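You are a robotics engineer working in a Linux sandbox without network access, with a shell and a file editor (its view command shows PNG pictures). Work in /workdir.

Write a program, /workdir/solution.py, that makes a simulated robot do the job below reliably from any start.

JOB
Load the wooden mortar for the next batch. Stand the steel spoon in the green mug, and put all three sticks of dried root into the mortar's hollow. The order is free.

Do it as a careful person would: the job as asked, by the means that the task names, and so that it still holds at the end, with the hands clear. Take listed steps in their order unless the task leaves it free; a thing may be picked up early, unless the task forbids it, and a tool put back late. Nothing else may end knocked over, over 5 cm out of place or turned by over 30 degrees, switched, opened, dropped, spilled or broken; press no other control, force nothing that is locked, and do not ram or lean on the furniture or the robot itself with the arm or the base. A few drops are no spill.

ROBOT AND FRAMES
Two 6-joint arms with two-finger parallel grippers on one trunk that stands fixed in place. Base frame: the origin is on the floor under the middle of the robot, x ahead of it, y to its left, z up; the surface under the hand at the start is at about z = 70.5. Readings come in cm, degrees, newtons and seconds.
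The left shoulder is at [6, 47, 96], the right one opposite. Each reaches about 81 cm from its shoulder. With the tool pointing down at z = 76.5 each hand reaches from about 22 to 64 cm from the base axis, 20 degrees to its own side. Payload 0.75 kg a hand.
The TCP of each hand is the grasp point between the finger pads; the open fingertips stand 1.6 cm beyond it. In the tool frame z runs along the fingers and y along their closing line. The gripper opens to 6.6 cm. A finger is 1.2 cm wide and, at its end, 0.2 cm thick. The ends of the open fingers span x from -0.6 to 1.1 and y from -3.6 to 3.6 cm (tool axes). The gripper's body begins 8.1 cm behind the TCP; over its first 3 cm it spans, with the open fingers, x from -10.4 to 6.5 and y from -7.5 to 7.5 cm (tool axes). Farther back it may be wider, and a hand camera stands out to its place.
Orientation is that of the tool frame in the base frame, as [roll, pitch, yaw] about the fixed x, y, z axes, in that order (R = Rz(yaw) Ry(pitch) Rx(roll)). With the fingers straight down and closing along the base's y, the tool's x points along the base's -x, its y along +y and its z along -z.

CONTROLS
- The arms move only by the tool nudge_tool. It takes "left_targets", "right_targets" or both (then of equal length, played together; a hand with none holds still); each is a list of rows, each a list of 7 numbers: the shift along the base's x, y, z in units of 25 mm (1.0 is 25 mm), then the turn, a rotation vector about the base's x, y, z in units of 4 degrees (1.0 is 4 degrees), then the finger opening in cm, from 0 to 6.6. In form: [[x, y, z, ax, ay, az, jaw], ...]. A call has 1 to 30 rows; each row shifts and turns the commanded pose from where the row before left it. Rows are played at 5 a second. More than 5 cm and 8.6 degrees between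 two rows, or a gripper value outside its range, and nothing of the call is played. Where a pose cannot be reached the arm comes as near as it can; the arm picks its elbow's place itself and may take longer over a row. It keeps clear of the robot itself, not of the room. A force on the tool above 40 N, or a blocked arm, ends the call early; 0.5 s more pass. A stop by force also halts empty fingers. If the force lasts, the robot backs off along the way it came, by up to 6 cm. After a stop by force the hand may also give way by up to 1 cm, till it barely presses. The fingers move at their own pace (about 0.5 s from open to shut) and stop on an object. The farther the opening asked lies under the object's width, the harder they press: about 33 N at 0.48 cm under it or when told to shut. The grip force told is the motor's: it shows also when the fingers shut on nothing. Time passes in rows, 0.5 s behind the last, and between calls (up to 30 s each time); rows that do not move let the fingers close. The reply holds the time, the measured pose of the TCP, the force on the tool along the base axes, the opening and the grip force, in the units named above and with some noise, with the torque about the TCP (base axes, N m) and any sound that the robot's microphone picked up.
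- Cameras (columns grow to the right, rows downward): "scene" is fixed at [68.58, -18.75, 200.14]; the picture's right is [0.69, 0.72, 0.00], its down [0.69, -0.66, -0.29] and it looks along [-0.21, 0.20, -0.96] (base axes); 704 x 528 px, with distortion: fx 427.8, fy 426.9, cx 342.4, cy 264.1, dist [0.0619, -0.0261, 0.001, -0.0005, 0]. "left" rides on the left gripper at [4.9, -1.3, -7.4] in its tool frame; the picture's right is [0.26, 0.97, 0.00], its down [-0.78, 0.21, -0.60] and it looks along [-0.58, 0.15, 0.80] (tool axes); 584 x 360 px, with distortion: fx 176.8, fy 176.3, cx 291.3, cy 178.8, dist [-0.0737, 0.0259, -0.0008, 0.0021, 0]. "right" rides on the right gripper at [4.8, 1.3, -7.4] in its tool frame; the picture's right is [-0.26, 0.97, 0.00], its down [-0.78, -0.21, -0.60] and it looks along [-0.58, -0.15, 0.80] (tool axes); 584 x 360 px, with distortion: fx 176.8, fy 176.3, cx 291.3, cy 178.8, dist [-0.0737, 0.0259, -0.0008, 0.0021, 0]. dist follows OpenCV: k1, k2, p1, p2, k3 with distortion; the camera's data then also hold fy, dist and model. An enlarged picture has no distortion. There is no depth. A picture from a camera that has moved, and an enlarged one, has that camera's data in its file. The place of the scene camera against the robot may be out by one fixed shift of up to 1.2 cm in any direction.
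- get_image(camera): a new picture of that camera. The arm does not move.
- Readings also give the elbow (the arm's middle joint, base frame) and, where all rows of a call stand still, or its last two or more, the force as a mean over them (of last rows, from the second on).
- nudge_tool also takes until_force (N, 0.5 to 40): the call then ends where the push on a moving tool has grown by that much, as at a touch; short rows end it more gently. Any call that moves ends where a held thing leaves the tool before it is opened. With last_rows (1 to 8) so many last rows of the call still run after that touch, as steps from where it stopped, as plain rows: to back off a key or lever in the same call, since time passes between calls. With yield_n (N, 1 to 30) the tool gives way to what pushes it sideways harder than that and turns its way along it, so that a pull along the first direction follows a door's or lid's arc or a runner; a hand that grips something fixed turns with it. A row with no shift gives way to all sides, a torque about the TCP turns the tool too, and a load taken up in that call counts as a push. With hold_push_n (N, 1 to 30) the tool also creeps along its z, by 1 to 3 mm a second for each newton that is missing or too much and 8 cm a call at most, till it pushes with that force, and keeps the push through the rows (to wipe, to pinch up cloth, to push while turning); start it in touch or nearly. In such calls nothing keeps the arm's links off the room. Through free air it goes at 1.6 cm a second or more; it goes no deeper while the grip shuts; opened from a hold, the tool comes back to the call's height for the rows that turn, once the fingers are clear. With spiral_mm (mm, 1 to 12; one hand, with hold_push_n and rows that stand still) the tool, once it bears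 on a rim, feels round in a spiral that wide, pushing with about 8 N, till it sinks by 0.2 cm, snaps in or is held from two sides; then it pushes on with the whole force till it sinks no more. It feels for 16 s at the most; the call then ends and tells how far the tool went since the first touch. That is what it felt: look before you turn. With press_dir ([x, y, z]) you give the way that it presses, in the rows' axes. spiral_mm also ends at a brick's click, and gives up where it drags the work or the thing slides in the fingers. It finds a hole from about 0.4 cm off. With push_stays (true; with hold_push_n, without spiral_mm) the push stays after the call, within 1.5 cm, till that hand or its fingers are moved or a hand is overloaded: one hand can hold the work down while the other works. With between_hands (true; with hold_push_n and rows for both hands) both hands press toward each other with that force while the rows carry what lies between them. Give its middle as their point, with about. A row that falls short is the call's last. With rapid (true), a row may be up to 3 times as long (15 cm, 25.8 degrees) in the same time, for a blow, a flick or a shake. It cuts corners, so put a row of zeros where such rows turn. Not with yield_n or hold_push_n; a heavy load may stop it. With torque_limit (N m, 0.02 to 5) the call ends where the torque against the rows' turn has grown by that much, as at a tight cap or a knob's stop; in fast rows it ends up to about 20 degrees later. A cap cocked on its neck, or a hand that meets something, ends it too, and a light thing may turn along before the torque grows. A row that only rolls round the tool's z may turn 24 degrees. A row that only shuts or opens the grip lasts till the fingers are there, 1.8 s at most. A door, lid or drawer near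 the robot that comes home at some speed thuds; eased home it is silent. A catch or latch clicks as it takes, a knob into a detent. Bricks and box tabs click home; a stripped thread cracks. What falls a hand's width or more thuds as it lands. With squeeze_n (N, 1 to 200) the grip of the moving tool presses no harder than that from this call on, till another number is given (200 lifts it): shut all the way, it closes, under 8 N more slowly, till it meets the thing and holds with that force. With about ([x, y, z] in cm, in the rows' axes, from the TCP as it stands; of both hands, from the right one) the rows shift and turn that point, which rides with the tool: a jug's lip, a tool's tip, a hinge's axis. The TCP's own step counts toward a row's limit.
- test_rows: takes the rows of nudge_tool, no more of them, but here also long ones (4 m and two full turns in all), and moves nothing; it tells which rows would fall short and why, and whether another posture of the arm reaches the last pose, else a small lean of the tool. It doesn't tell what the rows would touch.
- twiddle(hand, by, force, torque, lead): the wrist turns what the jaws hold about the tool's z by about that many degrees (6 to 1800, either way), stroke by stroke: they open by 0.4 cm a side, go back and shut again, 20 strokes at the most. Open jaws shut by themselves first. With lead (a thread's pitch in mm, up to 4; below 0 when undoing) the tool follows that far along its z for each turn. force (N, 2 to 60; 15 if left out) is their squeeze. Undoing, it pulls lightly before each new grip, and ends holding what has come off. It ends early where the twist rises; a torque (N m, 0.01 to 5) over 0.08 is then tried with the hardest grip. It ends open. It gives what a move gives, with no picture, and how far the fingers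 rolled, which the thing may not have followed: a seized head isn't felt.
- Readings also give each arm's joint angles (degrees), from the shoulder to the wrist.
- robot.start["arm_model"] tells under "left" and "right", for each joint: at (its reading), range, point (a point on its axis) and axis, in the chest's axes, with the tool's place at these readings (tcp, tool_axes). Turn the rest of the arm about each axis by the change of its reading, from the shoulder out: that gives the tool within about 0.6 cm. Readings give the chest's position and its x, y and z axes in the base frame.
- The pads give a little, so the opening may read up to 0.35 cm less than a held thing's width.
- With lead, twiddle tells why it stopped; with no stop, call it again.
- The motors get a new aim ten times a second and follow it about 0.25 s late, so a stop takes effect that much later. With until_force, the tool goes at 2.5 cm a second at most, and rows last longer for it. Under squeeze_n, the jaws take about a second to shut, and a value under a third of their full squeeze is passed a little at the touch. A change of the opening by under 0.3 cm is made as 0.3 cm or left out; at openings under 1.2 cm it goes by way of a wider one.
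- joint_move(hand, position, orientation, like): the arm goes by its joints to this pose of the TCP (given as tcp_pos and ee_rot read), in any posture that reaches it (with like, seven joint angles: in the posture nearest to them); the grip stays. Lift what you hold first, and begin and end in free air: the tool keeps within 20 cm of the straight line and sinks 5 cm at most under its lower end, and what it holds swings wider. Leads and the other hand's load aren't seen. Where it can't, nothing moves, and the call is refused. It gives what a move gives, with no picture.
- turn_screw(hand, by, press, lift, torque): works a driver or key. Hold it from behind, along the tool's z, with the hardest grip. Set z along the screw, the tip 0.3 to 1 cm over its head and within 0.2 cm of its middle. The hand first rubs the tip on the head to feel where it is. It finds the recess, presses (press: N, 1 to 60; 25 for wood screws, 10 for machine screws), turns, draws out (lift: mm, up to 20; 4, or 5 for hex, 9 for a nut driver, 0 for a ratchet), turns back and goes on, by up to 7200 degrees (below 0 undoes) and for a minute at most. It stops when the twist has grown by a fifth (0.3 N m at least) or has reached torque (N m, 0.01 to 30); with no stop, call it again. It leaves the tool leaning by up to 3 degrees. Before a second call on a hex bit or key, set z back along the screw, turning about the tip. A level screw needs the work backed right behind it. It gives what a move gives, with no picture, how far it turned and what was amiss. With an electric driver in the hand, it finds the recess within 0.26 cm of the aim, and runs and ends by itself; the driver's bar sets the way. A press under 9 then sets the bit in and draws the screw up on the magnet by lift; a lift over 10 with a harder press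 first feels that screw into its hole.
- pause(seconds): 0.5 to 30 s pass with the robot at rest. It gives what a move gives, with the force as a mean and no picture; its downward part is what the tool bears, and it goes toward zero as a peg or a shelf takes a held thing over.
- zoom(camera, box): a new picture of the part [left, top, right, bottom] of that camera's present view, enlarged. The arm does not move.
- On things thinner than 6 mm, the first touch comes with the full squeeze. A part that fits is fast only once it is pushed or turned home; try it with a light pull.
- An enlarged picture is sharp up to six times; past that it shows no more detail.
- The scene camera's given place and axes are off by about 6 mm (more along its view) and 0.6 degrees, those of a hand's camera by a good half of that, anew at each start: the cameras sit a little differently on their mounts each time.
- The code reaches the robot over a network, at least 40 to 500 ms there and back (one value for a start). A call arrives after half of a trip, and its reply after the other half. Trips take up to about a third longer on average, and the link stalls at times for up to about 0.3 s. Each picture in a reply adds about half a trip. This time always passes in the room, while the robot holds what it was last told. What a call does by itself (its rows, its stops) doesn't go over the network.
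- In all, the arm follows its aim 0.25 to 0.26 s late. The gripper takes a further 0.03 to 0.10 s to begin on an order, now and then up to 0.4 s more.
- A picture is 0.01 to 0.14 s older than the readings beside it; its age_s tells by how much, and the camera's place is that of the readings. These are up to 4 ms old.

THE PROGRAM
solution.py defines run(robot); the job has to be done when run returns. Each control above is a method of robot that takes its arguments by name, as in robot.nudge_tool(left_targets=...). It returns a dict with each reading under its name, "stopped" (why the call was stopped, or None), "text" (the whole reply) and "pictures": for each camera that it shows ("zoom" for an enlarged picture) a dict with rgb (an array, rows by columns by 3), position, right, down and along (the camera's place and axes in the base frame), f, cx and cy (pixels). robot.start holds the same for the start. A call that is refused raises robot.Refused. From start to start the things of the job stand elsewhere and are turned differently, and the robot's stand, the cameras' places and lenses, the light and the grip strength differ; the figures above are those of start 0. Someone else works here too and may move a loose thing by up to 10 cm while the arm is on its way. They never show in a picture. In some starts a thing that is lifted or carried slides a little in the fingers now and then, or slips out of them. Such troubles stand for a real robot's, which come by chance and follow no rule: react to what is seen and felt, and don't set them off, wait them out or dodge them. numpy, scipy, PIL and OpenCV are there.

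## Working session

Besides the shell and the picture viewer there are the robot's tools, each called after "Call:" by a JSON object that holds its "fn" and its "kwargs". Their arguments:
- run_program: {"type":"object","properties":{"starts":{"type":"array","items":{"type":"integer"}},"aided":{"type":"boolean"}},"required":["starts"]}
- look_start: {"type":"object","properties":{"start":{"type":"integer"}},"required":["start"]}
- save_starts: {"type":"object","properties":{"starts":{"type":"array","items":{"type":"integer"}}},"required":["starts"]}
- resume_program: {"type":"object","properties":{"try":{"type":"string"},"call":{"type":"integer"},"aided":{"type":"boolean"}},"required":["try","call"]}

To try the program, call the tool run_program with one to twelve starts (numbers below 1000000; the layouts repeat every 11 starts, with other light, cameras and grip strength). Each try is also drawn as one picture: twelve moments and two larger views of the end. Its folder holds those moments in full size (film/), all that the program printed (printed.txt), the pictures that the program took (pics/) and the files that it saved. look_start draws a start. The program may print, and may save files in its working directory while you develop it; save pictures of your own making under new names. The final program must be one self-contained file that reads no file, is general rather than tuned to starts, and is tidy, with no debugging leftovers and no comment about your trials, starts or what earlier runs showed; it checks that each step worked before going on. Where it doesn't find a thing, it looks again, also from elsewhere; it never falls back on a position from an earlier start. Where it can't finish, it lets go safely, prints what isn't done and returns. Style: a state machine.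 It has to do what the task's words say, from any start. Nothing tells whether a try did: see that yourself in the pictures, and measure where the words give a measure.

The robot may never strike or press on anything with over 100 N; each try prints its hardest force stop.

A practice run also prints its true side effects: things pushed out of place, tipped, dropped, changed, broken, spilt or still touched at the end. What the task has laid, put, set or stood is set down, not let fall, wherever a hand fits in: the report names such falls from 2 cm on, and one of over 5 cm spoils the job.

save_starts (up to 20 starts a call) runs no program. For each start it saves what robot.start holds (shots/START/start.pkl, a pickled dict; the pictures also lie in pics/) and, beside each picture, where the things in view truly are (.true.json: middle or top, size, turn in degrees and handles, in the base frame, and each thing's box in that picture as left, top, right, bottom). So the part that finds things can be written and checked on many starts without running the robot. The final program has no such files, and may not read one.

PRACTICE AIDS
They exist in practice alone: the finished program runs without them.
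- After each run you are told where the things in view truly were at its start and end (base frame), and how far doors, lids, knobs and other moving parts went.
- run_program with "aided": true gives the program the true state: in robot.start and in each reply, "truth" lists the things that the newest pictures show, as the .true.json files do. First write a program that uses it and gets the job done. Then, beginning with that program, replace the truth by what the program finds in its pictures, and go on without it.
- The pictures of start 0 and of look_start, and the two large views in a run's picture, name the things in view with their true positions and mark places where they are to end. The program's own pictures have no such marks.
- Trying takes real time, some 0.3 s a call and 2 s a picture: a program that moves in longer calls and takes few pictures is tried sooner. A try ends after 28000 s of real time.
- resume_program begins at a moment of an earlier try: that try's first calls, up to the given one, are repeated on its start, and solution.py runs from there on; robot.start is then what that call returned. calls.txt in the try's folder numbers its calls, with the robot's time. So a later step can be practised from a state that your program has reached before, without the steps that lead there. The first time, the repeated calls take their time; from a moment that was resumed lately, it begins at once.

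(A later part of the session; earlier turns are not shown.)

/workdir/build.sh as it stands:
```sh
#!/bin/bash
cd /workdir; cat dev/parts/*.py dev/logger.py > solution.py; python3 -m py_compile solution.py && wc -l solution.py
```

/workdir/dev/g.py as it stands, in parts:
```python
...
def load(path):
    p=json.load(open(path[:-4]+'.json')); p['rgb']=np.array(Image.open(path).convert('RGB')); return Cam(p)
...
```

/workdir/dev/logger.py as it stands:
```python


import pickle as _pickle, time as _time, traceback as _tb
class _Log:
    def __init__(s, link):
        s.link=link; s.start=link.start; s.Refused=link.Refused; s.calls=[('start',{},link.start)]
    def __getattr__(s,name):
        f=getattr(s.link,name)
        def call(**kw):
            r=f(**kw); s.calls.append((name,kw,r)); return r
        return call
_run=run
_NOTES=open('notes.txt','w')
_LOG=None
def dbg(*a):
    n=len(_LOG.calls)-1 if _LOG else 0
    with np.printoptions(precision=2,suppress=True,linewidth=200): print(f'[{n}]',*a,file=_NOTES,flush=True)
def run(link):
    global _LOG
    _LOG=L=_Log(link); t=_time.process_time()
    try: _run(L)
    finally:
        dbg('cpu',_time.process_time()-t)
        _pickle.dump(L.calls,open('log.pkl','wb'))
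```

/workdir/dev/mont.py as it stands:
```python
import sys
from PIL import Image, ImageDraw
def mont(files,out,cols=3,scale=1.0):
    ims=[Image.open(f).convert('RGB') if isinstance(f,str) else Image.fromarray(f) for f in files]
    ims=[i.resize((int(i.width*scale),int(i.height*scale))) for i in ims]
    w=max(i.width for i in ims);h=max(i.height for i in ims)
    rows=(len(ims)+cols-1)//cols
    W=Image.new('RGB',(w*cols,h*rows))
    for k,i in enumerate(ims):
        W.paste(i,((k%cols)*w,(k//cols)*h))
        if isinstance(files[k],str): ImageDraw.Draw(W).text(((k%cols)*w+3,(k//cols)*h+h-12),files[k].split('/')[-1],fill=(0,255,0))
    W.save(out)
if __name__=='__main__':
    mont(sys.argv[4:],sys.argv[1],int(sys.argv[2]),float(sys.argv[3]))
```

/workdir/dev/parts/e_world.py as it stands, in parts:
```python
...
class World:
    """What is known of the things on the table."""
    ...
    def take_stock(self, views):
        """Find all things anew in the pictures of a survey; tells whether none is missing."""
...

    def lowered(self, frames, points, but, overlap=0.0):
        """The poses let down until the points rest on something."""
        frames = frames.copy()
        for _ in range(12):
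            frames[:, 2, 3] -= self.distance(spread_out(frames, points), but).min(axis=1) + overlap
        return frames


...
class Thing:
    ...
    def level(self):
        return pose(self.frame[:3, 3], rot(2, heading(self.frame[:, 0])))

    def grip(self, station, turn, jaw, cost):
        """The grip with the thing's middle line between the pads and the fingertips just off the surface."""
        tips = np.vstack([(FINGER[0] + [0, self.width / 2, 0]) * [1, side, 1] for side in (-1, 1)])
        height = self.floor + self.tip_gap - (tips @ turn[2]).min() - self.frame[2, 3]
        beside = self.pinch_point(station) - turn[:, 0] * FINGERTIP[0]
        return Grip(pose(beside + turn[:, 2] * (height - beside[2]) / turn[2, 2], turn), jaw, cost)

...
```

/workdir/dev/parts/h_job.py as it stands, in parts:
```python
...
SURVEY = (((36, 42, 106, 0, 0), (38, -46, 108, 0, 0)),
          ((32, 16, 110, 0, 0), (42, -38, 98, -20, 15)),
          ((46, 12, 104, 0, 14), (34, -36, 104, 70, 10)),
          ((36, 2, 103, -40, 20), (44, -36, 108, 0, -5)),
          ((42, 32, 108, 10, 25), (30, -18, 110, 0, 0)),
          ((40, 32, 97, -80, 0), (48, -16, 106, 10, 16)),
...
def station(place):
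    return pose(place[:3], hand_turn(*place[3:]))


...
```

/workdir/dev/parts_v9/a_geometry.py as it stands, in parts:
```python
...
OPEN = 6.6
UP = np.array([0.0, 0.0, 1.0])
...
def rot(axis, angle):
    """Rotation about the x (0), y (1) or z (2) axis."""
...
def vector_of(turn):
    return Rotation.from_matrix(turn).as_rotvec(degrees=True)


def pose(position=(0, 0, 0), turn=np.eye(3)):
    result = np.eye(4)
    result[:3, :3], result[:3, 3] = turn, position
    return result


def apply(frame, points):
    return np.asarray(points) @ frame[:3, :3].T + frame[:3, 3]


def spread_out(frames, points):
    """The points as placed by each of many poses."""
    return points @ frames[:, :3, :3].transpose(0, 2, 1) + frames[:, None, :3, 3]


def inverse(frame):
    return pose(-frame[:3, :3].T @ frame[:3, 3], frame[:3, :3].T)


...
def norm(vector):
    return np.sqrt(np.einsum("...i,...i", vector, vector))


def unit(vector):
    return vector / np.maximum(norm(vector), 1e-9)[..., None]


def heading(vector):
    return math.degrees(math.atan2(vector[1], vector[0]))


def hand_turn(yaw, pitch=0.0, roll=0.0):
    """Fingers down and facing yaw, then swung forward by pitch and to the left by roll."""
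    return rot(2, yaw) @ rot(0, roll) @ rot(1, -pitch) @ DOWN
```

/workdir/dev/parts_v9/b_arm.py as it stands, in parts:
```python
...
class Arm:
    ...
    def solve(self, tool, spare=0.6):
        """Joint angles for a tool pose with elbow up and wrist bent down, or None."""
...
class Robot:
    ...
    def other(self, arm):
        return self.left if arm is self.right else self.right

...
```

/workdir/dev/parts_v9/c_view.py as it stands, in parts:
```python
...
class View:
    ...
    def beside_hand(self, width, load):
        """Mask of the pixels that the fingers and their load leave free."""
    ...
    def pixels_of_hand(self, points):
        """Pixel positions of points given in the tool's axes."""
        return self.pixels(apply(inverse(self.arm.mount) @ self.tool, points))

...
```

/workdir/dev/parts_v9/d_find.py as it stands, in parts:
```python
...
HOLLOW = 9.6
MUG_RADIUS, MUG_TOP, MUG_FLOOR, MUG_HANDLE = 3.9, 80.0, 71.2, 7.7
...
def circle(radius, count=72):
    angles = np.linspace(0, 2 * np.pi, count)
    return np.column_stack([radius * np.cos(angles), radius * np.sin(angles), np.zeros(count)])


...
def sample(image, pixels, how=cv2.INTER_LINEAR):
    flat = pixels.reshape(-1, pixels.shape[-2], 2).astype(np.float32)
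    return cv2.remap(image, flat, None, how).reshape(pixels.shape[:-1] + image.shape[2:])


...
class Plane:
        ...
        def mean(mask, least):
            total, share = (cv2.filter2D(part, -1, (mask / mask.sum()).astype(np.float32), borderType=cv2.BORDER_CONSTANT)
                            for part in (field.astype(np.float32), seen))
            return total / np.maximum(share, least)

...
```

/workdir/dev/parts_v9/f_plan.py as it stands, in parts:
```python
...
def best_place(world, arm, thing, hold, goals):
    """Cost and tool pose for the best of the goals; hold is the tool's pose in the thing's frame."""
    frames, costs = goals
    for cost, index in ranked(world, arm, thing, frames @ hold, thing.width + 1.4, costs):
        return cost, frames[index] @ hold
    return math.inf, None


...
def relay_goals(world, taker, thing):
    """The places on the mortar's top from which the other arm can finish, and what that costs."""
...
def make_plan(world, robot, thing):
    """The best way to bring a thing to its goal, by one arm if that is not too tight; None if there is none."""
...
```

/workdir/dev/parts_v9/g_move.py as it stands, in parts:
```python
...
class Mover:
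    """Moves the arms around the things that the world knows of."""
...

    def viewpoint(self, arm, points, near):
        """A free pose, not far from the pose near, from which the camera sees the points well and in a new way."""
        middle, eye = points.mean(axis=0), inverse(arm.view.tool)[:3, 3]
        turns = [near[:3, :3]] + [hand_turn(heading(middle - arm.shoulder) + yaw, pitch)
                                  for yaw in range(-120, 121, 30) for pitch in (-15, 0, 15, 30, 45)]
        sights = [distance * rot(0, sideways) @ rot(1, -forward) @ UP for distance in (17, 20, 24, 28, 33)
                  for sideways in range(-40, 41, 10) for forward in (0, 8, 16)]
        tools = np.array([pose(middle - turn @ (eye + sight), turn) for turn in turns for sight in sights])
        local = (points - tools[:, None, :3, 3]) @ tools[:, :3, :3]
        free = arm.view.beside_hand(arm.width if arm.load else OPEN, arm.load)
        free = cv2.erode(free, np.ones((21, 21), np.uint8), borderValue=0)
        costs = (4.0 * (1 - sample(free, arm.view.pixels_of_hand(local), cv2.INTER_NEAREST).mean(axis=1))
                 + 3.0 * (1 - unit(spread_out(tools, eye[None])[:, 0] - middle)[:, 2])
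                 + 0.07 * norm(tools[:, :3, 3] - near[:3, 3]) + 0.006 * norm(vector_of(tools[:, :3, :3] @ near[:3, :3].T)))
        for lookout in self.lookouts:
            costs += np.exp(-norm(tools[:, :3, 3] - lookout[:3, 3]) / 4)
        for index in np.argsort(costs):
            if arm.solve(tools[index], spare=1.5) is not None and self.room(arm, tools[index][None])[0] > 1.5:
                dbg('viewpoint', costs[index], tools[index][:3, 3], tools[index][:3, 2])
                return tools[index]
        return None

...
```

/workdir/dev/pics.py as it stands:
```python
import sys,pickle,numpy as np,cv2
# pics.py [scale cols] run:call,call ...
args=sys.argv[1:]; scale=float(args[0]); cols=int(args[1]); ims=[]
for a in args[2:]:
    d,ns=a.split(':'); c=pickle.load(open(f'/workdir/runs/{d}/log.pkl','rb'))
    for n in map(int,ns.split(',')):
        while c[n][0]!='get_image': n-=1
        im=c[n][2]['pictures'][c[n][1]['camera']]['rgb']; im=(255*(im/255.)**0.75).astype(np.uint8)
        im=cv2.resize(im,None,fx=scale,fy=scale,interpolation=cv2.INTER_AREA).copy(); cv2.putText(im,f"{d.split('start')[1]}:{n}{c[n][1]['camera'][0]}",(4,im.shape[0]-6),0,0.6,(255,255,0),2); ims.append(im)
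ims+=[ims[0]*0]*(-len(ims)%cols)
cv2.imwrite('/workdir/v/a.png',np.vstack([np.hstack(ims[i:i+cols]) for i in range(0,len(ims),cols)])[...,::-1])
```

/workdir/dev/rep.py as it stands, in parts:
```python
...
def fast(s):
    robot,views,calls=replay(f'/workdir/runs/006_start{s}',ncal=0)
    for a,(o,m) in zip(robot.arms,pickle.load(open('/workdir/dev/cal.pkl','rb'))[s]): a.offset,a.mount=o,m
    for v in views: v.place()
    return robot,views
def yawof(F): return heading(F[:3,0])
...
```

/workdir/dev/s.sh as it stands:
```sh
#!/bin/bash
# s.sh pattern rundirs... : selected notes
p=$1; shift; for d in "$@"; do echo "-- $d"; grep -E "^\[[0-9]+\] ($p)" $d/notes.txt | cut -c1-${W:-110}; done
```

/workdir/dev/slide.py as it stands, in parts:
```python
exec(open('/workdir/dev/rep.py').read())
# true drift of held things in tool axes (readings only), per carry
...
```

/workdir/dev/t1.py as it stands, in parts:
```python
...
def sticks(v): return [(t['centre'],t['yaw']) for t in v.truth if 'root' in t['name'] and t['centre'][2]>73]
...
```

```bash
cd /workdir; dev/s.sh "TROUBLE|plan|width|viewpoint|goal" runs/010_start34; python3 dev/slide.py runs/010_start34; cat runs/010_start34/calls.txt | cut -c1-150 | sed -n '60,75p'
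```

```text
-- runs/010_start34
[21] plan spoon [ 42.53 -22.52  84.04] right False 0.6251175233451782 [ 0.31 -0.   -0.95]
[22] viewpoint 1.0346058721276983 [ 45.69 -21.3   99.52] [-0.22 -0.22 -0.95]
[29] width 0.77 [7.6 3.6 8.8] [-0.02 -0.07 -0.11]
[30] goal 0.2832751457859847 [ 38.86 -39.49  82.79] [-0.13  0.82 -0.56]
[30] viewpoint 1.586904267339885 [ 47.95 -33.86  97.75] [ 0.04 -0.25 -0.97]
[32] goal 0.28272991839223727 [ 39.08 -39.43  82.79] [-0.13  0.82 -0.56]
[41] viewpoint 0.9120164750549273 [ 36.16 -44.53  98.95] [-0.04  0.25 -0.97]
[43] plan stick of root [39.4  36.6  71.65] left True 1.6587907218249374 [-0.24 -0.17 -0.96]
[44] viewpoint 0.3974837363216118 [41.93 34.99 83.78] [ 0.  0. -1.]
[52] width 2.95 [-11.2   1.7   7.4] [-0.01 -0.01  0.05]
[53] goal 1.0144725448012333 [ 28.57 -11.04  85.08] [-0.05 -0.29 -0.96]
[53] viewpoint 2.9696901362300694 [23.67  2.51 99.04] [ 0.22  0.14 -0.97]
[54] TROUBLE stopped in row 7 (left hand): the held thing left the tool; the commanded pose is now the measure
[80] plan stick of root [32.2  29.6  71.65] left True 1.9019451871771986 [-0.47 -0.15 -0.87]
[81] viewpoint 0.5522809161743639 [35.15 30.21 83.83] [ 0.  0. -1.]
[89] width 2.7 [-3.3  0.9 10.3] [-0.33  0.17 -0.14]
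[90] goal 0.7916251896019996 [29.97 -9.78 85.13] [-0.21 -0.46 -0.87]
[90] viewpoint 2.9352520283931844 [23.78  2.44 99.03] [ 0.22  0.14 -0.97]
[93] goal 0.7909190663463044 [29.92 -9.55 85.13] [-0.21 -0.46 -0.87]
[100] plan stick of root [ 28.36 -11.59  84.57] right False 0.5852767648423568 [ 0.  0. -1.]
[101] viewpoint 0.5767842568682284 [ 27.41  -8.66 100.58] [ 0.  0. -1.]
[103] plan stick of root [ 27.16 -13.39  84.15] right False 0.6060892652132662 [ 0.  0. -1.]
[103] viewpoint 0.6752123810725378 [ 26.51 -10.6   96.25] [ 0.  0. -1.]
[110] width 2.94 [1.3 3.5 6.7] [0.01 0.15 0.18]
[111] goal 0.5475860919554215 [42.61 -8.77 76.68] [-0. -0. -1.]
[111] viewpoint 3.017809333825138 [43.01 -6.2  92.2 ] [ 0.  0. -1.]
[113] goal 0.5478751573822768 [42.58 -8.99 76.68] [-0. -0. -1.]
[119] viewpoint 0.9842197081767825 [40.59 -8.29 87.77] [ 0.  0. -1.]
[121] plan stick of root [37.6  25.4  71.65] left False 3.2055623689137427 [ 0.24  0.17 -0.96]
[122] viewpoint 0.582608935920446 [39.93 27.29 83.8 ] [ 0.  0. -1.]
[130] width 2.84 [ 9.8 -4.8  6.8] [ 0.   -0.05  0.02]
[131] goal 2.107843640388976 [42.59 -5.62 79.14] [ 0.24 -0.18 -0.96]
[131] viewpoint 2.8181298496108966 [23.73  2.47 99.03] [ 0.22  0.14 -0.97]
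[132] TROUBLE stopped in row 20 (left hand): the held thing left the tool; the commanded pose is now the measu
[173] plan stick of root [47.   27.8  71.65] left False 2.3802090272664445 [ 0.47 -0.   -0.88]
[174] viewpoint 0.7141466579593315 [45.77 22.07 87.07] [ 0.11  0.23 -0.97]
[181] width 3.0 [-10.9   6.4   6.4] [-0.09  0.17 -0.02]
[182] goal 1.9802308548603365 [40.95 -8.15 78.52] [ 0.38 -0.28 -0.88]
[182] viewpoint 2.302316871108651 [40.04 -5.53 90.59] [ 0.38 -0.28 -0.88]
[184] goal 1.9823074399370246 [41.13 -8.06 78.52] [ 0.38 -0.28 -0.88]
[190] viewpoint 0.9611283073936758 [35.02 -5.4  88.77] [ 0.37 -0.27 -0.89]
010_start34 S29:dx-1.1 dz+0.4 w-0.01 a+3 | r52:dx-0.0 dz-0.1 w+0.00 a-1 | r89:dx-0.0 dz+0.7 w-0.12 a+1 | r110:dx+0.0 dz-0.0 w-0.01 a+0 | r130:dx+0.0 dz+0.0 w-0.01 a+1 | r181:dx+0.4 dz+0.3 w+0.00 a+0
60 117.0 s nudge_tool
61 117.3 s get_image
62 117.8 s get_image
63 120.2 s nudge_tool
64 120.5 s get_image
65 120.9 s get_image
66 124.5 s nudge_tool
67 124.9 s get_image
68 125.4 s get_image
69 128.8 s nudge_tool
70 129.1 s get_image
71 129.6 s get_image
72 132.4 s nudge_tool
73 132.7 s get_image
74 133.2 s get_image
75 136.9 s nudge_tool
```

View /workdir/runs/010_start34/film.png

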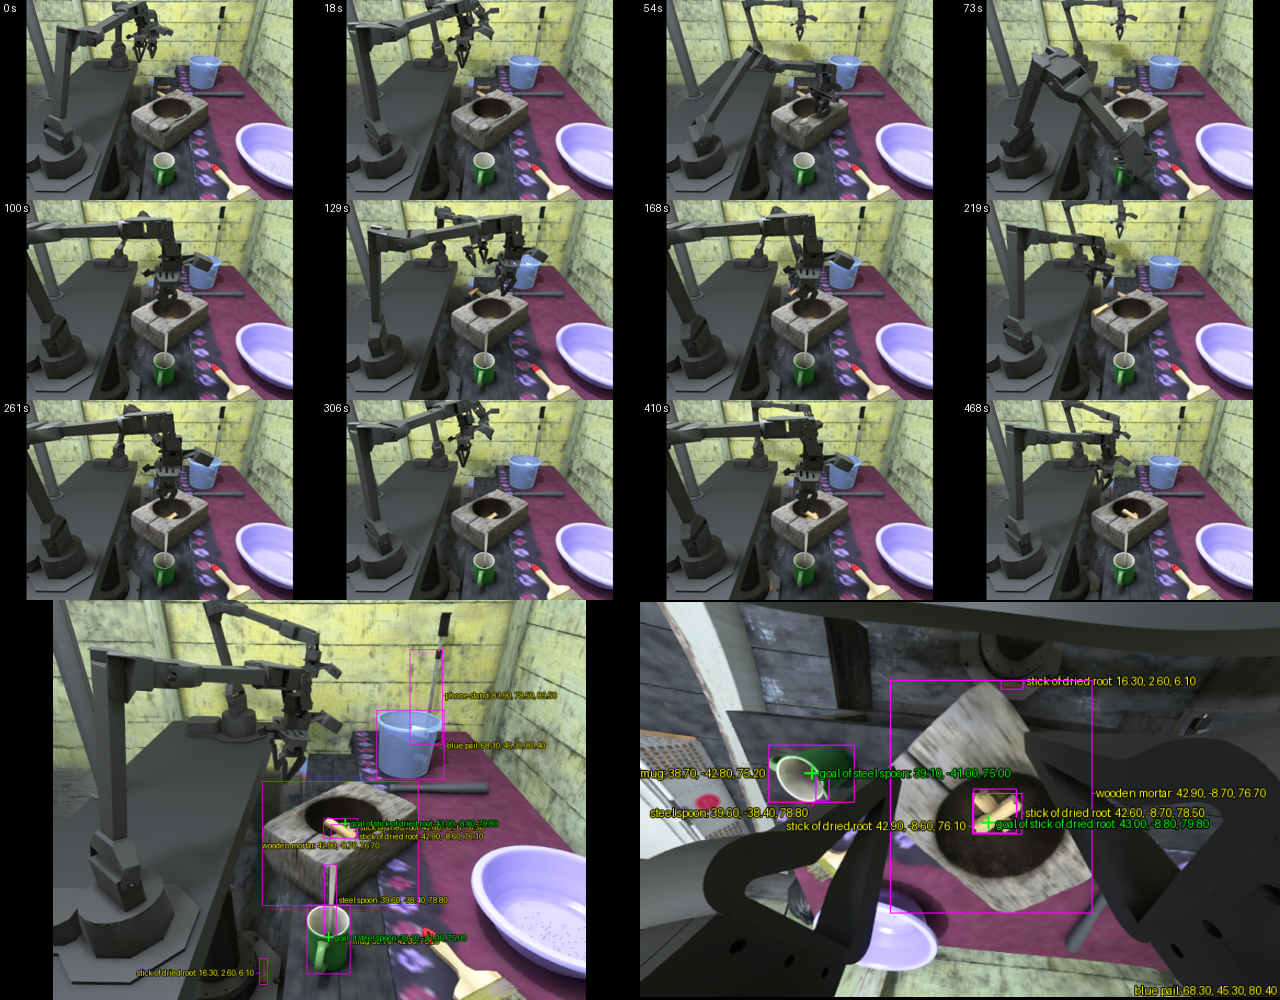

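```bash
cd /workdir; cat > dev/mv.py <<'E'
import sys,pickle,numpy as np,glob
# has the mug or the mortar ever moved?
for d in sorted(glob.glob('/workdir/runs/0*_start*')):
    try: c=pickle.load(open(d+'/log.pkl','rb'))
    except Exception: continue
    P={}
    for n,(name,kw,r) in enumerate(c):
        for t in r.get('truth') or []:
            if t['name'] in('mug','wooden mortar'): P.setdefault(t['name'],[]).append(t['centre'])
    if P and len(c)>40: print(d.split('/')[-1],{k:round(float(np.ptp(v,axis=0).max()),1) for k,v in P.items()},end='; ')
E
python3 dev/mv.py; echo; dev/s.sh "viewpoint|site" runs/010_start35 runs/010_start39 | head -60; du -sh runs
```

```text
-- runs/010_start35
[22] viewpoint 1.317161888198767 [36.76 -0.69 95.35] [-0.22  0.13 -0.97]
[30] viewpoint 1.519439593328254 [ 47.04 -25.18  98.72] [ 0.  0. -1.]
[32] site moved [ 0.15 -0.32  0.  ]
[41] viewpoint 0.9660746745807232 [ 41.09 -38.27  98.76] [-0.2   0.17 -0.97]
[44] viewpoint 0.4955311779968217 [43.12 48.56 88.06] [ 0.  0. -1.]
[53] viewpoint 2.806714556780726 [43.77  5.1  93.34] [ 0.18 -0.19 -0.97]
[55] site moved [ 0.41 -0.54  0.  ]
[61] viewpoint 0.719154575657883 [42.52  6.8  89.13] [ 0.08 -0.28 -0.96]
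[63] viewpoint 0.2556530824981399 [34.95 34.3  83.76] [ 0.  0. -1.]
[71] viewpoint 2.903444326899367 [44.21  4.56 93.32] [ 0.18 -0.19 -0.97]
[73] site moved [ 0.03 -0.05  0.  ]
[79] viewpoint 0.6917781799895996 [44.37  6.17 89.84] [-0.01  0.01 -1.  ]
[81] viewpoint 0.43780395243528136 [38.98 24.08 83.76] [ 0.  0. -1.]
[90] viewpoint 2.416754247819354 [46.08  9.25 94.41] [-0.24 -0.33 -0.91]
[92] site moved [-0.62  0.53  0.  ]
[98] viewpoint 0.7706324228183434 [44.02  4.94 87.12] [-0.32 -0.26 -0.91]
-- runs/010_start39
[22] viewpoint 0.9935578842413344 [ 50.27 -20.43 104.07] [ 0.  0. -1.]
[30] viewpoint 1.5447022031364803 [ 49.94 -29.5   89.11] [ 0.18 -0.19 -0.97]
[32] site moved [ 0.18 -0.13  0.  ]
[41] viewpoint 0.9354453273179721 [ 40.17 -37.49  99.05] [ 0.  0. -1.]
[44] viewpoint 0.29154221356321797 [33.93 31.49 83.8 ] [ 0.  0. -1.]
[52] viewpoint 2.5720410262186917 [25.05  0.99 99.04] [ 0.22  0.14 -0.97]
[54] site moved [-0.    0.08  0.  ]
[61] viewpoint 0.6126239918473417 [31.68  1.   96.18] [ 0.  0. -1.]
[63] viewpoint 1.0329333159792142 [ 35.75  -0.53 100.31] [ 0.    0.26 -0.97]
[71] viewpoint 2.580402284889756 [40.42 -9.74 98.32] [ 0.  0. -1.]
[73] site moved [-0.13 -0.18  0.  ]
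[80] viewpoint 0.47205586958249135 [43.32 -7.82 88.08] [-0.01 -0.01 -1.  ]
[83] viewpoint 0.4650474780498653 [38.9  16.19 87.66] [-0.05 -0.34 -0.94]
[92] viewpoint 2.1253998878768647 [24.91  0.92 99.05] [ 0.22  0.14 -0.97]
[94] site moved [0.18 0.14 0.  ]
[101] viewpoint 0.621082688243306 [31.62  1.14 96.35] [ 0.  0. -1.]
[109] viewpoint 2.6400716026685824 [42.65 -9.32 91.72] [ 0. -0. -1.]
[111] site moved [-0.22 -0.14  0.  ]
[118] viewpoint 0.8056824534933538 [42.3  -6.6  90.21] [-0. -0. -1.]
[121] viewpoint 0.4537776936843491 [44.98 11.9  83.75] [ 0.  0. -1.]
[129] viewpoint 2.79530345726861 [24.88  0.93 99.08] [ 0.22  0.14 -0.97]
[131] site moved [0.22 0.07 0.  ]
[139] viewpoint 0.6077030530033166 [31.74  1.09 96.23] [ 0.  0. -1.]
[147] viewpoint 2.961588761925492 [ 46.43 -10.13  92.46] [ 0.    0.01 -1.  ]
[149] site moved [0.   0.07 0.  ]
[156] viewpoint 0.852380147169258 [45.96 -9.99 89.89] [-0.01 -0.   -1.  ]
1.6G	runsTraceback (most recent call last):
  File "/workdir/dev/mv.py", line 7, in <module>
    for n,(name,kw,r) in enumerate(c):
          ^^^^^^^^^^^
ValueError: too many values to unpack (expected 3)
```

```bash
cd /workdir; sed -i 's/for n,(name,kw,r) in enumerate(c):/for r in [x[-1] for x in c if isinstance(x[-1],dict)]:/' dev/mv.py; python3 dev/mv.py; df -h /workdir | tail -1; python3 dev/pics.py 0.6 3 010_start35:32,55,92 010_start39:32,54,73; ls runs
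```

```text
/dev/vda        252G  3.1G   79G   4% /
002_start0
003_start0
003_start1
003_start14
004_start6
004_start8
005_start6
005_start8
006_start22
006_start23
006_start24
006_start25
006_start26
006_start27
006_start28
006_start29
006_start30
006_start31
006_start32
006_start33
007_start34
007_start35
008_start34
008_start35
008_start36
008_start37
008_start38
008_start39
009_start35
009_start36
009_start37
009_start38
009_start39
010_start34
010_start35
010_start38
010_start39Traceback (most recent call last):
  File "/workdir/dev/mv.py", line 7, in <module>
    for r in [x[-1] for x in c if isinstance(x[-1],dict)]:
                                             ~^^^^
KeyError: -1
```

View /workdir/v/a.png

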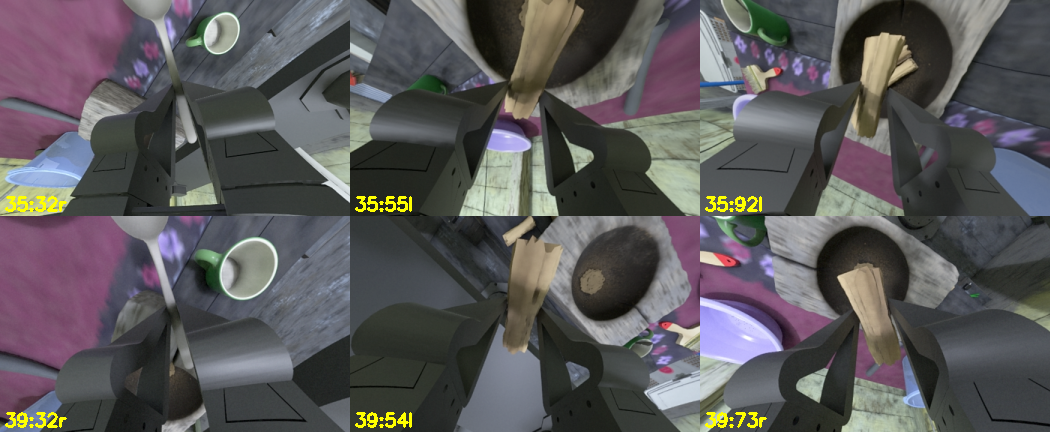

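```bash
cd /workdir; sed -i "s#runs/0\*_start\*#runs/0[01][0789]_start*#" dev/mv.py; python3 dev/mv.py; echo
python3 - <<'E'
p='dev/parts/e_world.py'; s=open(p).read()
s=s.replace('''    def lowered(self, frames''','''    def peril(self, points):
        """How bad it would be to lose a load at the points: high up, toward the table's front edge, or over the hollow."""
        away = points - self.mortar[:3, 3]
        return (0.15 * np.maximum(0, away[:, 2] - 6) + 0.25 * np.maximum(0, -away[:, 0] - 4)
                + 0.3 * np.clip(HOLLOW + 4 - norm(away[:, :2]), 0, 4))

    def lowered(self, frames''')
open(p,'w').write(s)
p='dev/parts/g_move.py'; s=open(p).read()
old=s[s.index('    def viewpoint'):s.index('        for lookout in self.lookouts')]
new='''    def viewpoint(self, arm, points, near):
        """A free pose, not far from the pose near, from which the camera sees the points well and in a new way."""
        middle, eye = points.mean(axis=0), inverse(arm.view.tool)[:3, 3]
        turns = [near[:3, :3]] + [hand_turn(heading(middle - arm.shoulder) + yaw, pitch)
                                  for yaw in range(-120, 121, 30) for pitch in (-15, 0, 15, 30, 45)]
        sights = np.array([distance * rot(0, sideways) @ rot(1, -forward) @ UP for distance in (17, 20, 24, 28, 33)
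                           for sideways in range(-50, 51, 10) for forward in (0, 8, 16, 28)])
        tools = np.repeat([pose(turn=turn) for turn in turns], len(sights), axis=0)
        tools[:, :3, 3] = np.vstack([middle - (eye + sights) @ turn.T for turn in turns])
        local = (points - tools[:, None, :3, 3]) @ tools[:, :3, :3]
        free = arm.view.beside_hand(arm.width if arm.load else OPEN, arm.load)
        free = cv2.erode(free, np.ones((21, 21), np.uint8), borderValue=0)
        costs = (4.0 * (1 - sample(free, arm.view.pixels_of_hand(local), cv2.INTER_NEAREST).mean(axis=1))
                 + 3.0 * (1 - unit(spread_out(tools, eye[None])[:, 0] - middle)[:, 2])
                 + 0.07 * norm(tools[:, :3, 3] - near[:3, 3]) + 0.006 * norm(vector_of(tools[:, :3, :3] @ near[:3, :3].T)))
        if arm.load:
            costs += self.world.peril(tools[:, :3, 3])
'''
s=s.replace(old,new); open(p,'w').write(s)
E
cat > dev/vp.py <<'E'
exec(open('/workdir/dev/rep.py').read())
_dbg=dbg
def dbg(*a): pass
for s in range(22,33):
    robot,views=fast(s); world=World(); world.take_stock(views); mover=Mover(robot,world)
    for a in robot.arms: a.view=[v for v in views if v.arm is a][-1]
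    print('start',s,'mortar',world.mortar[:2,3],round(yawof(world.mortar)),'mug',world.mug[:2,3])
    for thing in [world.spoon,world.sticks[0]]:
        plan=make_plan(world,robot,thing); arm=plan.arm; other=robot.other(arm)
        other.angles=other.solve(station(SURVEY[0][robot.arms.index(other)]))
        hold=inverse(thing.frame)@thing.level@plan.grip.tool; arm.load=thing,hold; arm.width=thing.width; arm.jaw=0
        mug=thing is world.spoon and not plan.relay
        goals=relay_goals(world,other,thing) if plan.relay else thing.goals(world)
        near=best_place(world,arm,thing,hold,goals)[1]; near[2,3]=90
        site=world.mug if mug else world.mortar
        pts=site[:3,3]+circle(MUG_RADIUS+1 if mug else HOLLOW,25)[1:]; t=time.time()
        T=mover.viewpoint(arm,pts,near); t=time.time()-t
        free=arm.view.beside_hand(arm.width,arm.load); vis=sample(free,arm.view.pixels_of_hand(apply(inverse(T),pts))[None],cv2.INTER_NEAREST).mean()
        eye=apply(T,inverse(arm.view.tool)[:3,3]); 
        print('   ',thing.name[:5],arm.name,plan.relay,'near',near[:2,3].round(),'->',T[:3,3].round(),T[:3,2],'vis %.2f steep %.2f t %.1f'%(vis,unit(eye-site[:3,3])[2],t))
        arm.load=None; arm.width=OPEN
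        if thing is world.spoon: world.spoon=None; world.standing=True
E
python3 -u dev/vp.py
```

```text
008_start34 {'mug': 0.0, 'wooden mortar': 0.0}; 008_start35 {'mug': 0.0, 'wooden mortar': 0.0}; 008_start36 {'mug': 0.0, 'wooden mortar': 0.0}; 008_start38 {'mug': 0.0, 'wooden mortar': 0.0}; 008_start39 {'mug': 0.0, 'wooden mortar': 0.0}; 009_start35 {'mug': 0.0, 'wooden mortar': 0.0}; 009_start36 {'mug': 0.0, 'wooden mortar': 0.0}; 009_start37 {'mug': 0.0, 'wooden mortar': 0.0}; 009_start38 {'mug': 0.0, 'wooden mortar': 0.0}; 009_start39 {'mug': 0.0, 'wooden mortar': 0.0}; 010_start34 {'mug': 0.0, 'wooden mortar': 0.0}; 010_start35 {'mug': 0.0, 'wooden mortar': 0.0}; 010_start38 {'mug': 0.0, 'wooden mortar': 0.0}; 010_start39 {'mug': 0.0, 'wooden mortar': 0.0}; 
start 22 mortar [ 35.58 -12.97] 78 mug [ 40.57 -47.72]
    spoon right False near [ 41. -46.] -> [ 50. -46.  86.] [-0.01 -0.26 -0.97] vis 1.00 steep 0.88 t 0.0
    stick left False near [ 34. -10.] -> [32. -9. 89.] [ 0.12 -0.21 -0.97] vis 0.62 steep 0.73 t 0.0
start 23 mortar [42.32 -9.14] 46 mug [ 38.26 -41.38]
    spoon right False near [ 38. -39.] -> [ 47. -35.  89.] [ 0.  0. -1.] vis 1.00 steep 0.83 t 0.0
    stick left True near [ 29. -11.] -> [38.  8. 90.] [ 0.26  0.01 -0.97] vis 0.71 steep 0.65 t 0.0
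start 24 mortar [43.42  7.96] 0 mug [ 40.79 -33.92]
    spoon right False near [ 41. -32.] -> [ 46. -25.  89.] [ 0.2  -0.16 -0.97] vis 1.00 steep 0.88 t 0.0
    stick left False near [44.  6.] -> [55. 19. 89.] [ 0.1  -0.28 -0.96] vis 0.46 steep 0.62 t 0.0
start 25 mortar [44.83 -6.1 ] 15 mug [ 41.68 -30.11]
    spoon right False near [ 43. -29.] -> [ 53. -29.  89.] [-0.02 -0.26 -0.97] vis 1.00 steep 0.88 t 0.0
    stick left False near [47. -8.] -> [49. 13. 92.] [ 0.42 -0.57 -0.71] vis 1.00 steep 0.39 t 0.0
start 26 mortar [40.38 -8.53] 100 mug [ 45.79 -44.97]
    spoon right False near [ 46. -43.] -> [ 54. -37.  89.] [ 0.14 -0.22 -0.97] vis 1.00 steep 0.88 t 0.0
    stick left False near [ 42. -11.] -> [51.  1. 91.] [ 0.26 -0.43 -0.87] vis 0.54 steep 0.59 t 0.0
start 27 mortar [ 38.79 -21.74] 171 mug [ 45.96 -50.37]
    spoon right False near [ 48. -49.] -> [ 55. -49.  86.] [-0.02 -0.26 -0.97] vis 1.00 steep 0.88 t 0.0
    stick left True near [ 26. -13.] -> [37. -5. 90.] [ 0.26 -0.02 -0.97] vis 0.75 steep 0.65 t 0.0
start 28 mortar [ 43.62 -10.61] 94 mug [ 42.96 -38.16]
    spoon right False near [ 43. -36.] -> [ 50. -29.  89.] [ 0.18 -0.19 -0.97] vis 1.00 steep 0.88 t 0.0
    stick left True near [34. -0.] -> [39.  6. 90.] [ 0.26  0.01 -0.97] vis 0.67 steep 0.65 t 0.0
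start 29 mortar [44.42 -9.28] 21 mug [ 44.   -43.37]
    spoon right False near [ 45. -42.] -> [ 53. -41.  87.] [ 0.02 -0.26 -0.97] vis 1.00 steep 0.88 t 0.0
    stick left True near [29. -9.] -> [49. 15. 94.] [ 0.4  -0.58 -0.71] vis 1.00 steep 0.39 t 0.0
start 30 mortar [ 41.25 -12.12] 175 mug [ 45.07 -40.18]
    spoon right False near [ 46. -39.] -> [ 40. -30.  89.] [ 0.2   0.17 -0.97] vis 1.00 steep 0.74 t 0.0
    stick left True near [29. -4.] -> [37.  5. 90.] [ 0.26  0.   -0.97] vis 0.67 steep 0.65 t 0.0
start 31 mortar [42.87 -8.48] 7 mug [ 37.81 -40.93]
    spoon right False near [ 38. -39.] -> [ 49. -42.  89.] [-0.05  0.25 -0.97] vis 1.00 steep 0.73 t 0.0
    stick left False near [41. -6.] -> [42. -4. 90.] [ 0.12 -0.21 -0.97] vis 0.54 steep 0.74 t 0.0
start 32 mortar [35.01 -5.02] 90 mug [ 33.63 -42.22]
    spoon right False near [ 34. -40.] -> [ 41. -34.  89.] [ 0.17 -0.2  -0.97] vis 1.00 steep 0.88 t 0.0
    stick left False near [36. -6.] -> [34. -6. 93.] [ 0.12 -0.21 -0.97] vis 0.42 steep 0.91 t 0.0
```

```bash
cd /workdir; python3 - <<'E'
p='dev/parts/g_move.py'; s=open(p).read()
old=s[s.index('        costs = (4.0 * (1 - sample'):s.index('        if arm.load:\n            costs += self.world.peril')]
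new='''        hidden = 1 - sample(free, arm.view.pixels_of_hand(local), cv2.INTER_NEAREST).mean(axis=1)
        slant = 1 - unit(spread_out(tools, eye[None])[:, 0] - middle)[:, 2]
        costs = (4.0 * hidden**1.5 + 2.0 * slant + 4.0 * slant**2
                 + 0.07 * norm(tools[:, :3, 3] - near[:3, 3]) + 0.006 * norm(vector_of(tools[:, :3, :3] @ near[:3, :3].T)))
'''
s=s.replace(old,new); open(p,'w').write(s)
E
python3 -u dev/vp.py | grep stick; ./build.sh
```

```text
    stick left False near [ 34. -10.] -> [32. -9. 89.] [ 0.12 -0.21 -0.97] vis 0.62 steep 0.73 t 0.0
    stick left True near [ 29. -11.] -> [39.  5. 91.] [ 0.  0. -1.] vis 0.38 steep 0.77 t 0.0
    stick left False near [44.  6.] -> [44.  5. 92.] [ 0.  0. -1.] vis 0.42 steep 0.98 t 0.0
    stick left False near [47. -8.] -> [50.  7. 91.] [ 0.24 -0.1  -0.97] vis 0.54 steep 0.70 t 0.0
    stick left False near [ 42. -11.] -> [51.  1. 91.] [ 0.26 -0.43 -0.87] vis 0.54 steep 0.59 t 0.0
    stick left True near [ 26. -13.] -> [37. -5. 90.] [ 0.26 -0.02 -0.97] vis 0.75 steep 0.65 t 0.0
    stick left True near [34. -0.] -> [39.  6. 90.] [ 0.26  0.01 -0.97] vis 0.67 steep 0.65 t 0.0
    stick left True near [29. -9.] -> [40.  7. 90.] [ 0.26  0.02 -0.97] vis 0.71 steep 0.65 t 0.0
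    stick left True near [29. -4.] -> [37.  5. 90.] [ 0.26  0.   -0.97] vis 0.67 steep 0.65 t 0.0
    stick left False near [41. -6.] -> [42. -4. 90.] [ 0.12 -0.21 -0.97] vis 0.54 steep 0.74 t 0.0
    stick left False near [36. -6.] -> [34. -6. 93.] [ 0.12 -0.21 -0.97] vis 0.42 steep 0.91 t 0.0
1548 solution.py
```

Call:
{"fn": "run_program", "kwargs": {"starts": [34,40,41,42,43,44], "aided": true}}

```text
start 34: the program ran to its end; ended at 315 s after 147 calls; force stops 0; side effects: none; picture: runs/011_start34/film.png
truly, at the start (base frame, cm): steel spoon middle [43.3, -22.1, 83.8], turned -133.0 degrees; mug middle [38.7, -42.8, 75.2], turned -103.0 degrees; phone stand middle [83.9, 78.5, 89.5], turned -5.0 degrees; stick of dried root middle [37.6, 25.9, 71.6], turned 129.0 degrees; wooden mortar middle [42.9, -8.7, 76.7], turned -133.0 degrees; stick of dried root middle [47.3, 28.2, 71.7], turned 61.0 degrees; stick of dried root middle [39.3, 36.9, 71.6], turned -179.0 degrees
truly, at the end (base frame, cm): steel spoon middle [38.7, -38.2, 78.9], turned -67.0 degrees; mug middle [38.7, -42.8, 75.2], turned -103.0 degrees; phone stand middle [83.9, 78.5, 89.5], turned -5.0 degrees; stick of dried root middle [45.0, -5.9, 78.0], turned -41.0 degrees; wooden mortar middle [42.9, -8.7, 76.7], turned -133.0 degrees; stick of dried root middle [41.8, -7.8, 77.9], turned -45.0 degrees; stick of dried root middle [42.8, -8.9, 75.9], turned -133.0 degrees; blue pail middle [68.3, 45.3, 80.4], turned -90.0 degrees; white dosing cup middle [73.2, 41.4, 74.1], turned -90.0 degrees
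truly, parts that move: bristles of the flat brush turns from -45 (shut) to 45 (open) degrees: 1.3 at the start, 1.3 to 1.3 on the way, 1.3 at the end
Done.

start 40: the program ran to its end; ended at 289 s after 160 calls; force stops 0; side effects: none; picture: runs/011_start40/film.png
truly, at the start (base frame, cm): steel spoon middle [38.9, -20.9, 83.8], turned -159.0 degrees; mug middle [46.2, -43.8, 75.2], turned -22.0 degrees; phone stand middle [88.8, 55.1, 89.5], turned -83.0 degrees; stick of dried root middle [35.0, 21.5, 71.6], turned 136.0 degrees; wooden mortar middle [44.5, -8.8, 76.7], turned -159.0 degrees; stick of dried root middle [47.9, 21.4, 71.7], turned 122.0 degrees; stick of dried root middle [40.2, 37.7, 71.6], turned 102.0 degrees
truly, at the end (base frame, cm): steel spoon middle [45.2, -40.5, 78.8], turned -100.0 degrees; mug middle [46.2, -43.8, 75.2], turned -22.0 degrees; phone stand middle [88.8, 55.1, 89.5], turned -83.0 degrees; stick of dried root middle [43.6, -7.7, 77.9], turned -76.0 degrees; wooden mortar middle [44.5, -8.8, 76.7], turned -159.0 degrees; stick of dried root middle [47.8, -9.7, 77.6], turned 82.0 degrees; stick of dried root middle [44.1, -9.0, 75.9], turned 55.0 degrees; blue pail middle [68.3, 40.3, 80.4], turned -90.0 degrees; white dosing cup middle [73.2, 36.4, 74.1], turned -90.0 degrees
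truly, parts that move: bristles of the flat brush turns from -45 (shut) to 45 (open) degrees: 1.3 at the start, 1.3 to 1.3 on the way, 1.3 at the end
Done.

start 41: the program ran to its end; ended at 468 s after 219 calls; force stops 0; side effects: none; picture: runs/011_start41/film.png
truly, at the start (base frame, cm): steel spoon middle [51.1, -3.6, 83.8], turned -5.0 degrees; mug middle [45.0, -38.4, 75.2], turned 84.0 degrees; phone stand middle [81.8, 81.5, 89.5], turned -80.0 degrees; stick of dried root middle [37.1, 19.2, 71.6], turned 69.0 degrees; wooden mortar middle [40.9, -12.1, 76.7], turned -5.0 degrees; stick of dried root middle [46.5, 25.8, 71.7], turned -140.0 degrees; stick of dried root middle [43.0, 40.9, 71.6], turned -105.0 degrees; blue pail middle [68.3, 45.3, 80.4], turned -90.0 degrees; white dosing cup middle [73.2, 41.4, 74.1], turned -90.0 degrees
truly, at the end (base frame, cm): steel spoon middle [45.9, -37.8, 78.8], turned -106.0 degrees; mug middle [45.0, -38.4, 75.2], turned 84.0 degrees; phone stand middle [81.8, 81.5, 89.5], turned -80.0 degrees; stick of dried root middle [42.4, -13.8, 76.8], turned -143.0 degrees; wooden mortar middle [40.9, -12.1, 76.7], turned -5.0 degrees; stick of dried root middle [38.2, -9.7, 76.7], turned 46.0 degrees; stick of dried root middle [40.5, -11.9, 76.0], turned 42.0 degrees; blue pail middle [68.3, 45.3, 80.4], turned -90.0 degrees; white dosing cup middle [73.2, 41.4, 74.1], turned -90.0 degrees
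truly, parts that move: bristles of the flat brush turns from -45 (shut) to 45 (open) degrees: 1.3 at the start, 1.3 to 1.3 on the way, 1.3 at the end
grasp: stopped in row 4 (left hand): the held thing left the tool; the commanded pose is now the measured one
Done.

start 42: the program ran to its end; ended at 325 s after 190 calls; force stops 0; side effects: none; picture: runs/011_start42/film.png
truly, at the start (base frame, cm): steel spoon middle [34.6, -19.0, 83.8], turned -173.0 degrees; mug middle [37.6, -43.2, 75.2], turned -93.0 degrees; phone stand middle [76.9, 64.0, 89.5], turned 70.0 degrees; stick of dried root middle [39.1, 27.8, 71.6], turned 36.0 degrees; wooden mortar middle [43.0, -8.6, 76.7], turned -173.0 degrees; stick of dried root middle [47.0, 19.0, 71.7], turned -90.0 degrees; stick of dried root middle [48.9, 34.9, 71.6], turned -86.0 degrees
truly, at the end (base frame, cm): steel spoon middle [38.3, -44.0, 78.8], turned 106.0 degrees; mug middle [37.6, -43.2, 75.2], turned -93.0 degrees; phone stand middle [76.9, 64.0, 89.5], turned 70.0 degrees; stick of dried root middle [41.8, -8.3, 77.8], turned 113.0 degrees; wooden mortar middle [43.0, -8.6, 76.7], turned -173.0 degrees; stick of dried root middle [46.8, -8.5, 77.7], turned 85.0 degrees; stick of dried root middle [42.9, -8.7, 75.9], turned -129.0 degrees; blue pail middle [68.3, 40.3, 80.4], turned -90.0 degrees; white dosing cup middle [73.2, 36.4, 74.1], turned -90.0 degrees
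truly, parts that move: bristles of the flat brush turns from -45 (shut) to 45 (open) degrees: 1.3 at the start, 1.3 to 1.3 on the way, 1.3 at the end
carry: there is no way to set the stick of root down
carry: there is no way to set the stick of root down
carry: there is no way to set the stick of root down
Done.

start 43: the program ran to its end; ended at 216 s after 122 calls; force stops 0; side effects: none; picture: runs/011_start43/film.png
truly, at the start (base frame, cm): steel spoon middle [44.2, -14.2, 83.8], turned -88.0 degrees; mug middle [34.3, -44.0, 75.2], turned -65.0 degrees; phone stand middle [88.2, 56.9, 89.5], turned -143.0 degrees; stick of dried root middle [30.0, 23.2, 71.6], turned 63.0 degrees; wooden mortar middle [34.5, -5.1, 76.7], turned -88.0 degrees; stick of dried root middle [44.1, 25.0, 71.7], turned -75.0 degrees; stick of dried root middle [38.6, 33.3, 71.6], turned 1.0 degrees
truly, at the end (base frame, cm): steel spoon middle [33.7, -39.7, 78.7], turned -93.0 degrees; mug middle [34.3, -44.0, 75.2], turned -65.0 degrees; phone stand middle [88.2, 56.9, 89.5], turned -143.0 degrees; stick of dried root middle [33.9, -2.2, 78.0], turned -162.0 degrees; wooden mortar middle [34.5, -5.1, 76.7], turned -88.0 degrees; stick of dried root middle [33.3, -6.6, 77.1], turned -42.0 degrees; stick of dried root middle [35.1, -4.2, 76.0], turned -34.0 degrees; blue pail middle [63.3, 45.3, 80.4], turned -90.0 degrees; white dosing cup middle [68.2, 41.4, 74.1], turned -90.0 degrees
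truly, parts that move: bristles of the flat brush turns from -45 (shut) to 45 (open) degrees: 1.3 at the start, 1.3 to 1.3 on the way, 1.3 at the end
Done.

start 44: the program ran to its end; ended at 257 s after 158 calls; force stops 0; side effects: none; picture: runs/011_start44/film.png
truly, at the start (base frame, cm): steel spoon middle [42.7, -24.2, 83.8], turned -102.0 degrees; mug middle [40.3, -49.7, 75.2], turned -86.0 degrees; phone stand middle [77.0, 61.4, 89.5], turned 22.0 degrees; stick of dried root middle [28.7, 18.5, 71.6], turned -77.0 degrees; wooden mortar middle [35.5, -13.0, 76.7], turned -102.0 degrees; stick of dried root middle [42.0, 19.0, 71.7], turned -90.0 degrees; stick of dried root middle [38.3, 44.4, 71.6], turned -150.0 degrees
truly, at the end (base frame, cm): steel spoon middle [41.5, -45.4, 78.8], turned -108.0 degrees; mug middle [40.3, -49.7, 75.2], turned -86.0 degrees; phone stand middle [77.0, 61.4, 89.5], turned 22.0 degrees; stick of dried root middle [33.0, -13.6, 77.0], turned -60.0 degrees; wooden mortar middle [35.5, -13.0, 76.7], turned -102.0 degrees; stick of dried root middle [37.9, -12.1, 77.2], turned 110.0 degrees; stick of dried root middle [35.0, -11.6, 76.2], turned -64.0 degrees; blue pail middle [63.3, 40.3, 80.4], turned -90.0 degrees; white dosing cup middle [68.2, 36.4, 74.1], turned -90.0 degrees
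truly, parts that move: bristles of the flat brush turns from -45 (shut) to 45 (open) degrees: 1.3 at the start, 1.3 to 1.3 on the way, 1.3 at the end; upper pole of the phone stand slides from 0 (shut) to 200 (open) mm: -0 at the start, -0 to -0 on the way, -0 at the end
grasp: stopped in row 4 (left hand): the held thing left the tool; the commanded pose is now the measured one
Done.
```

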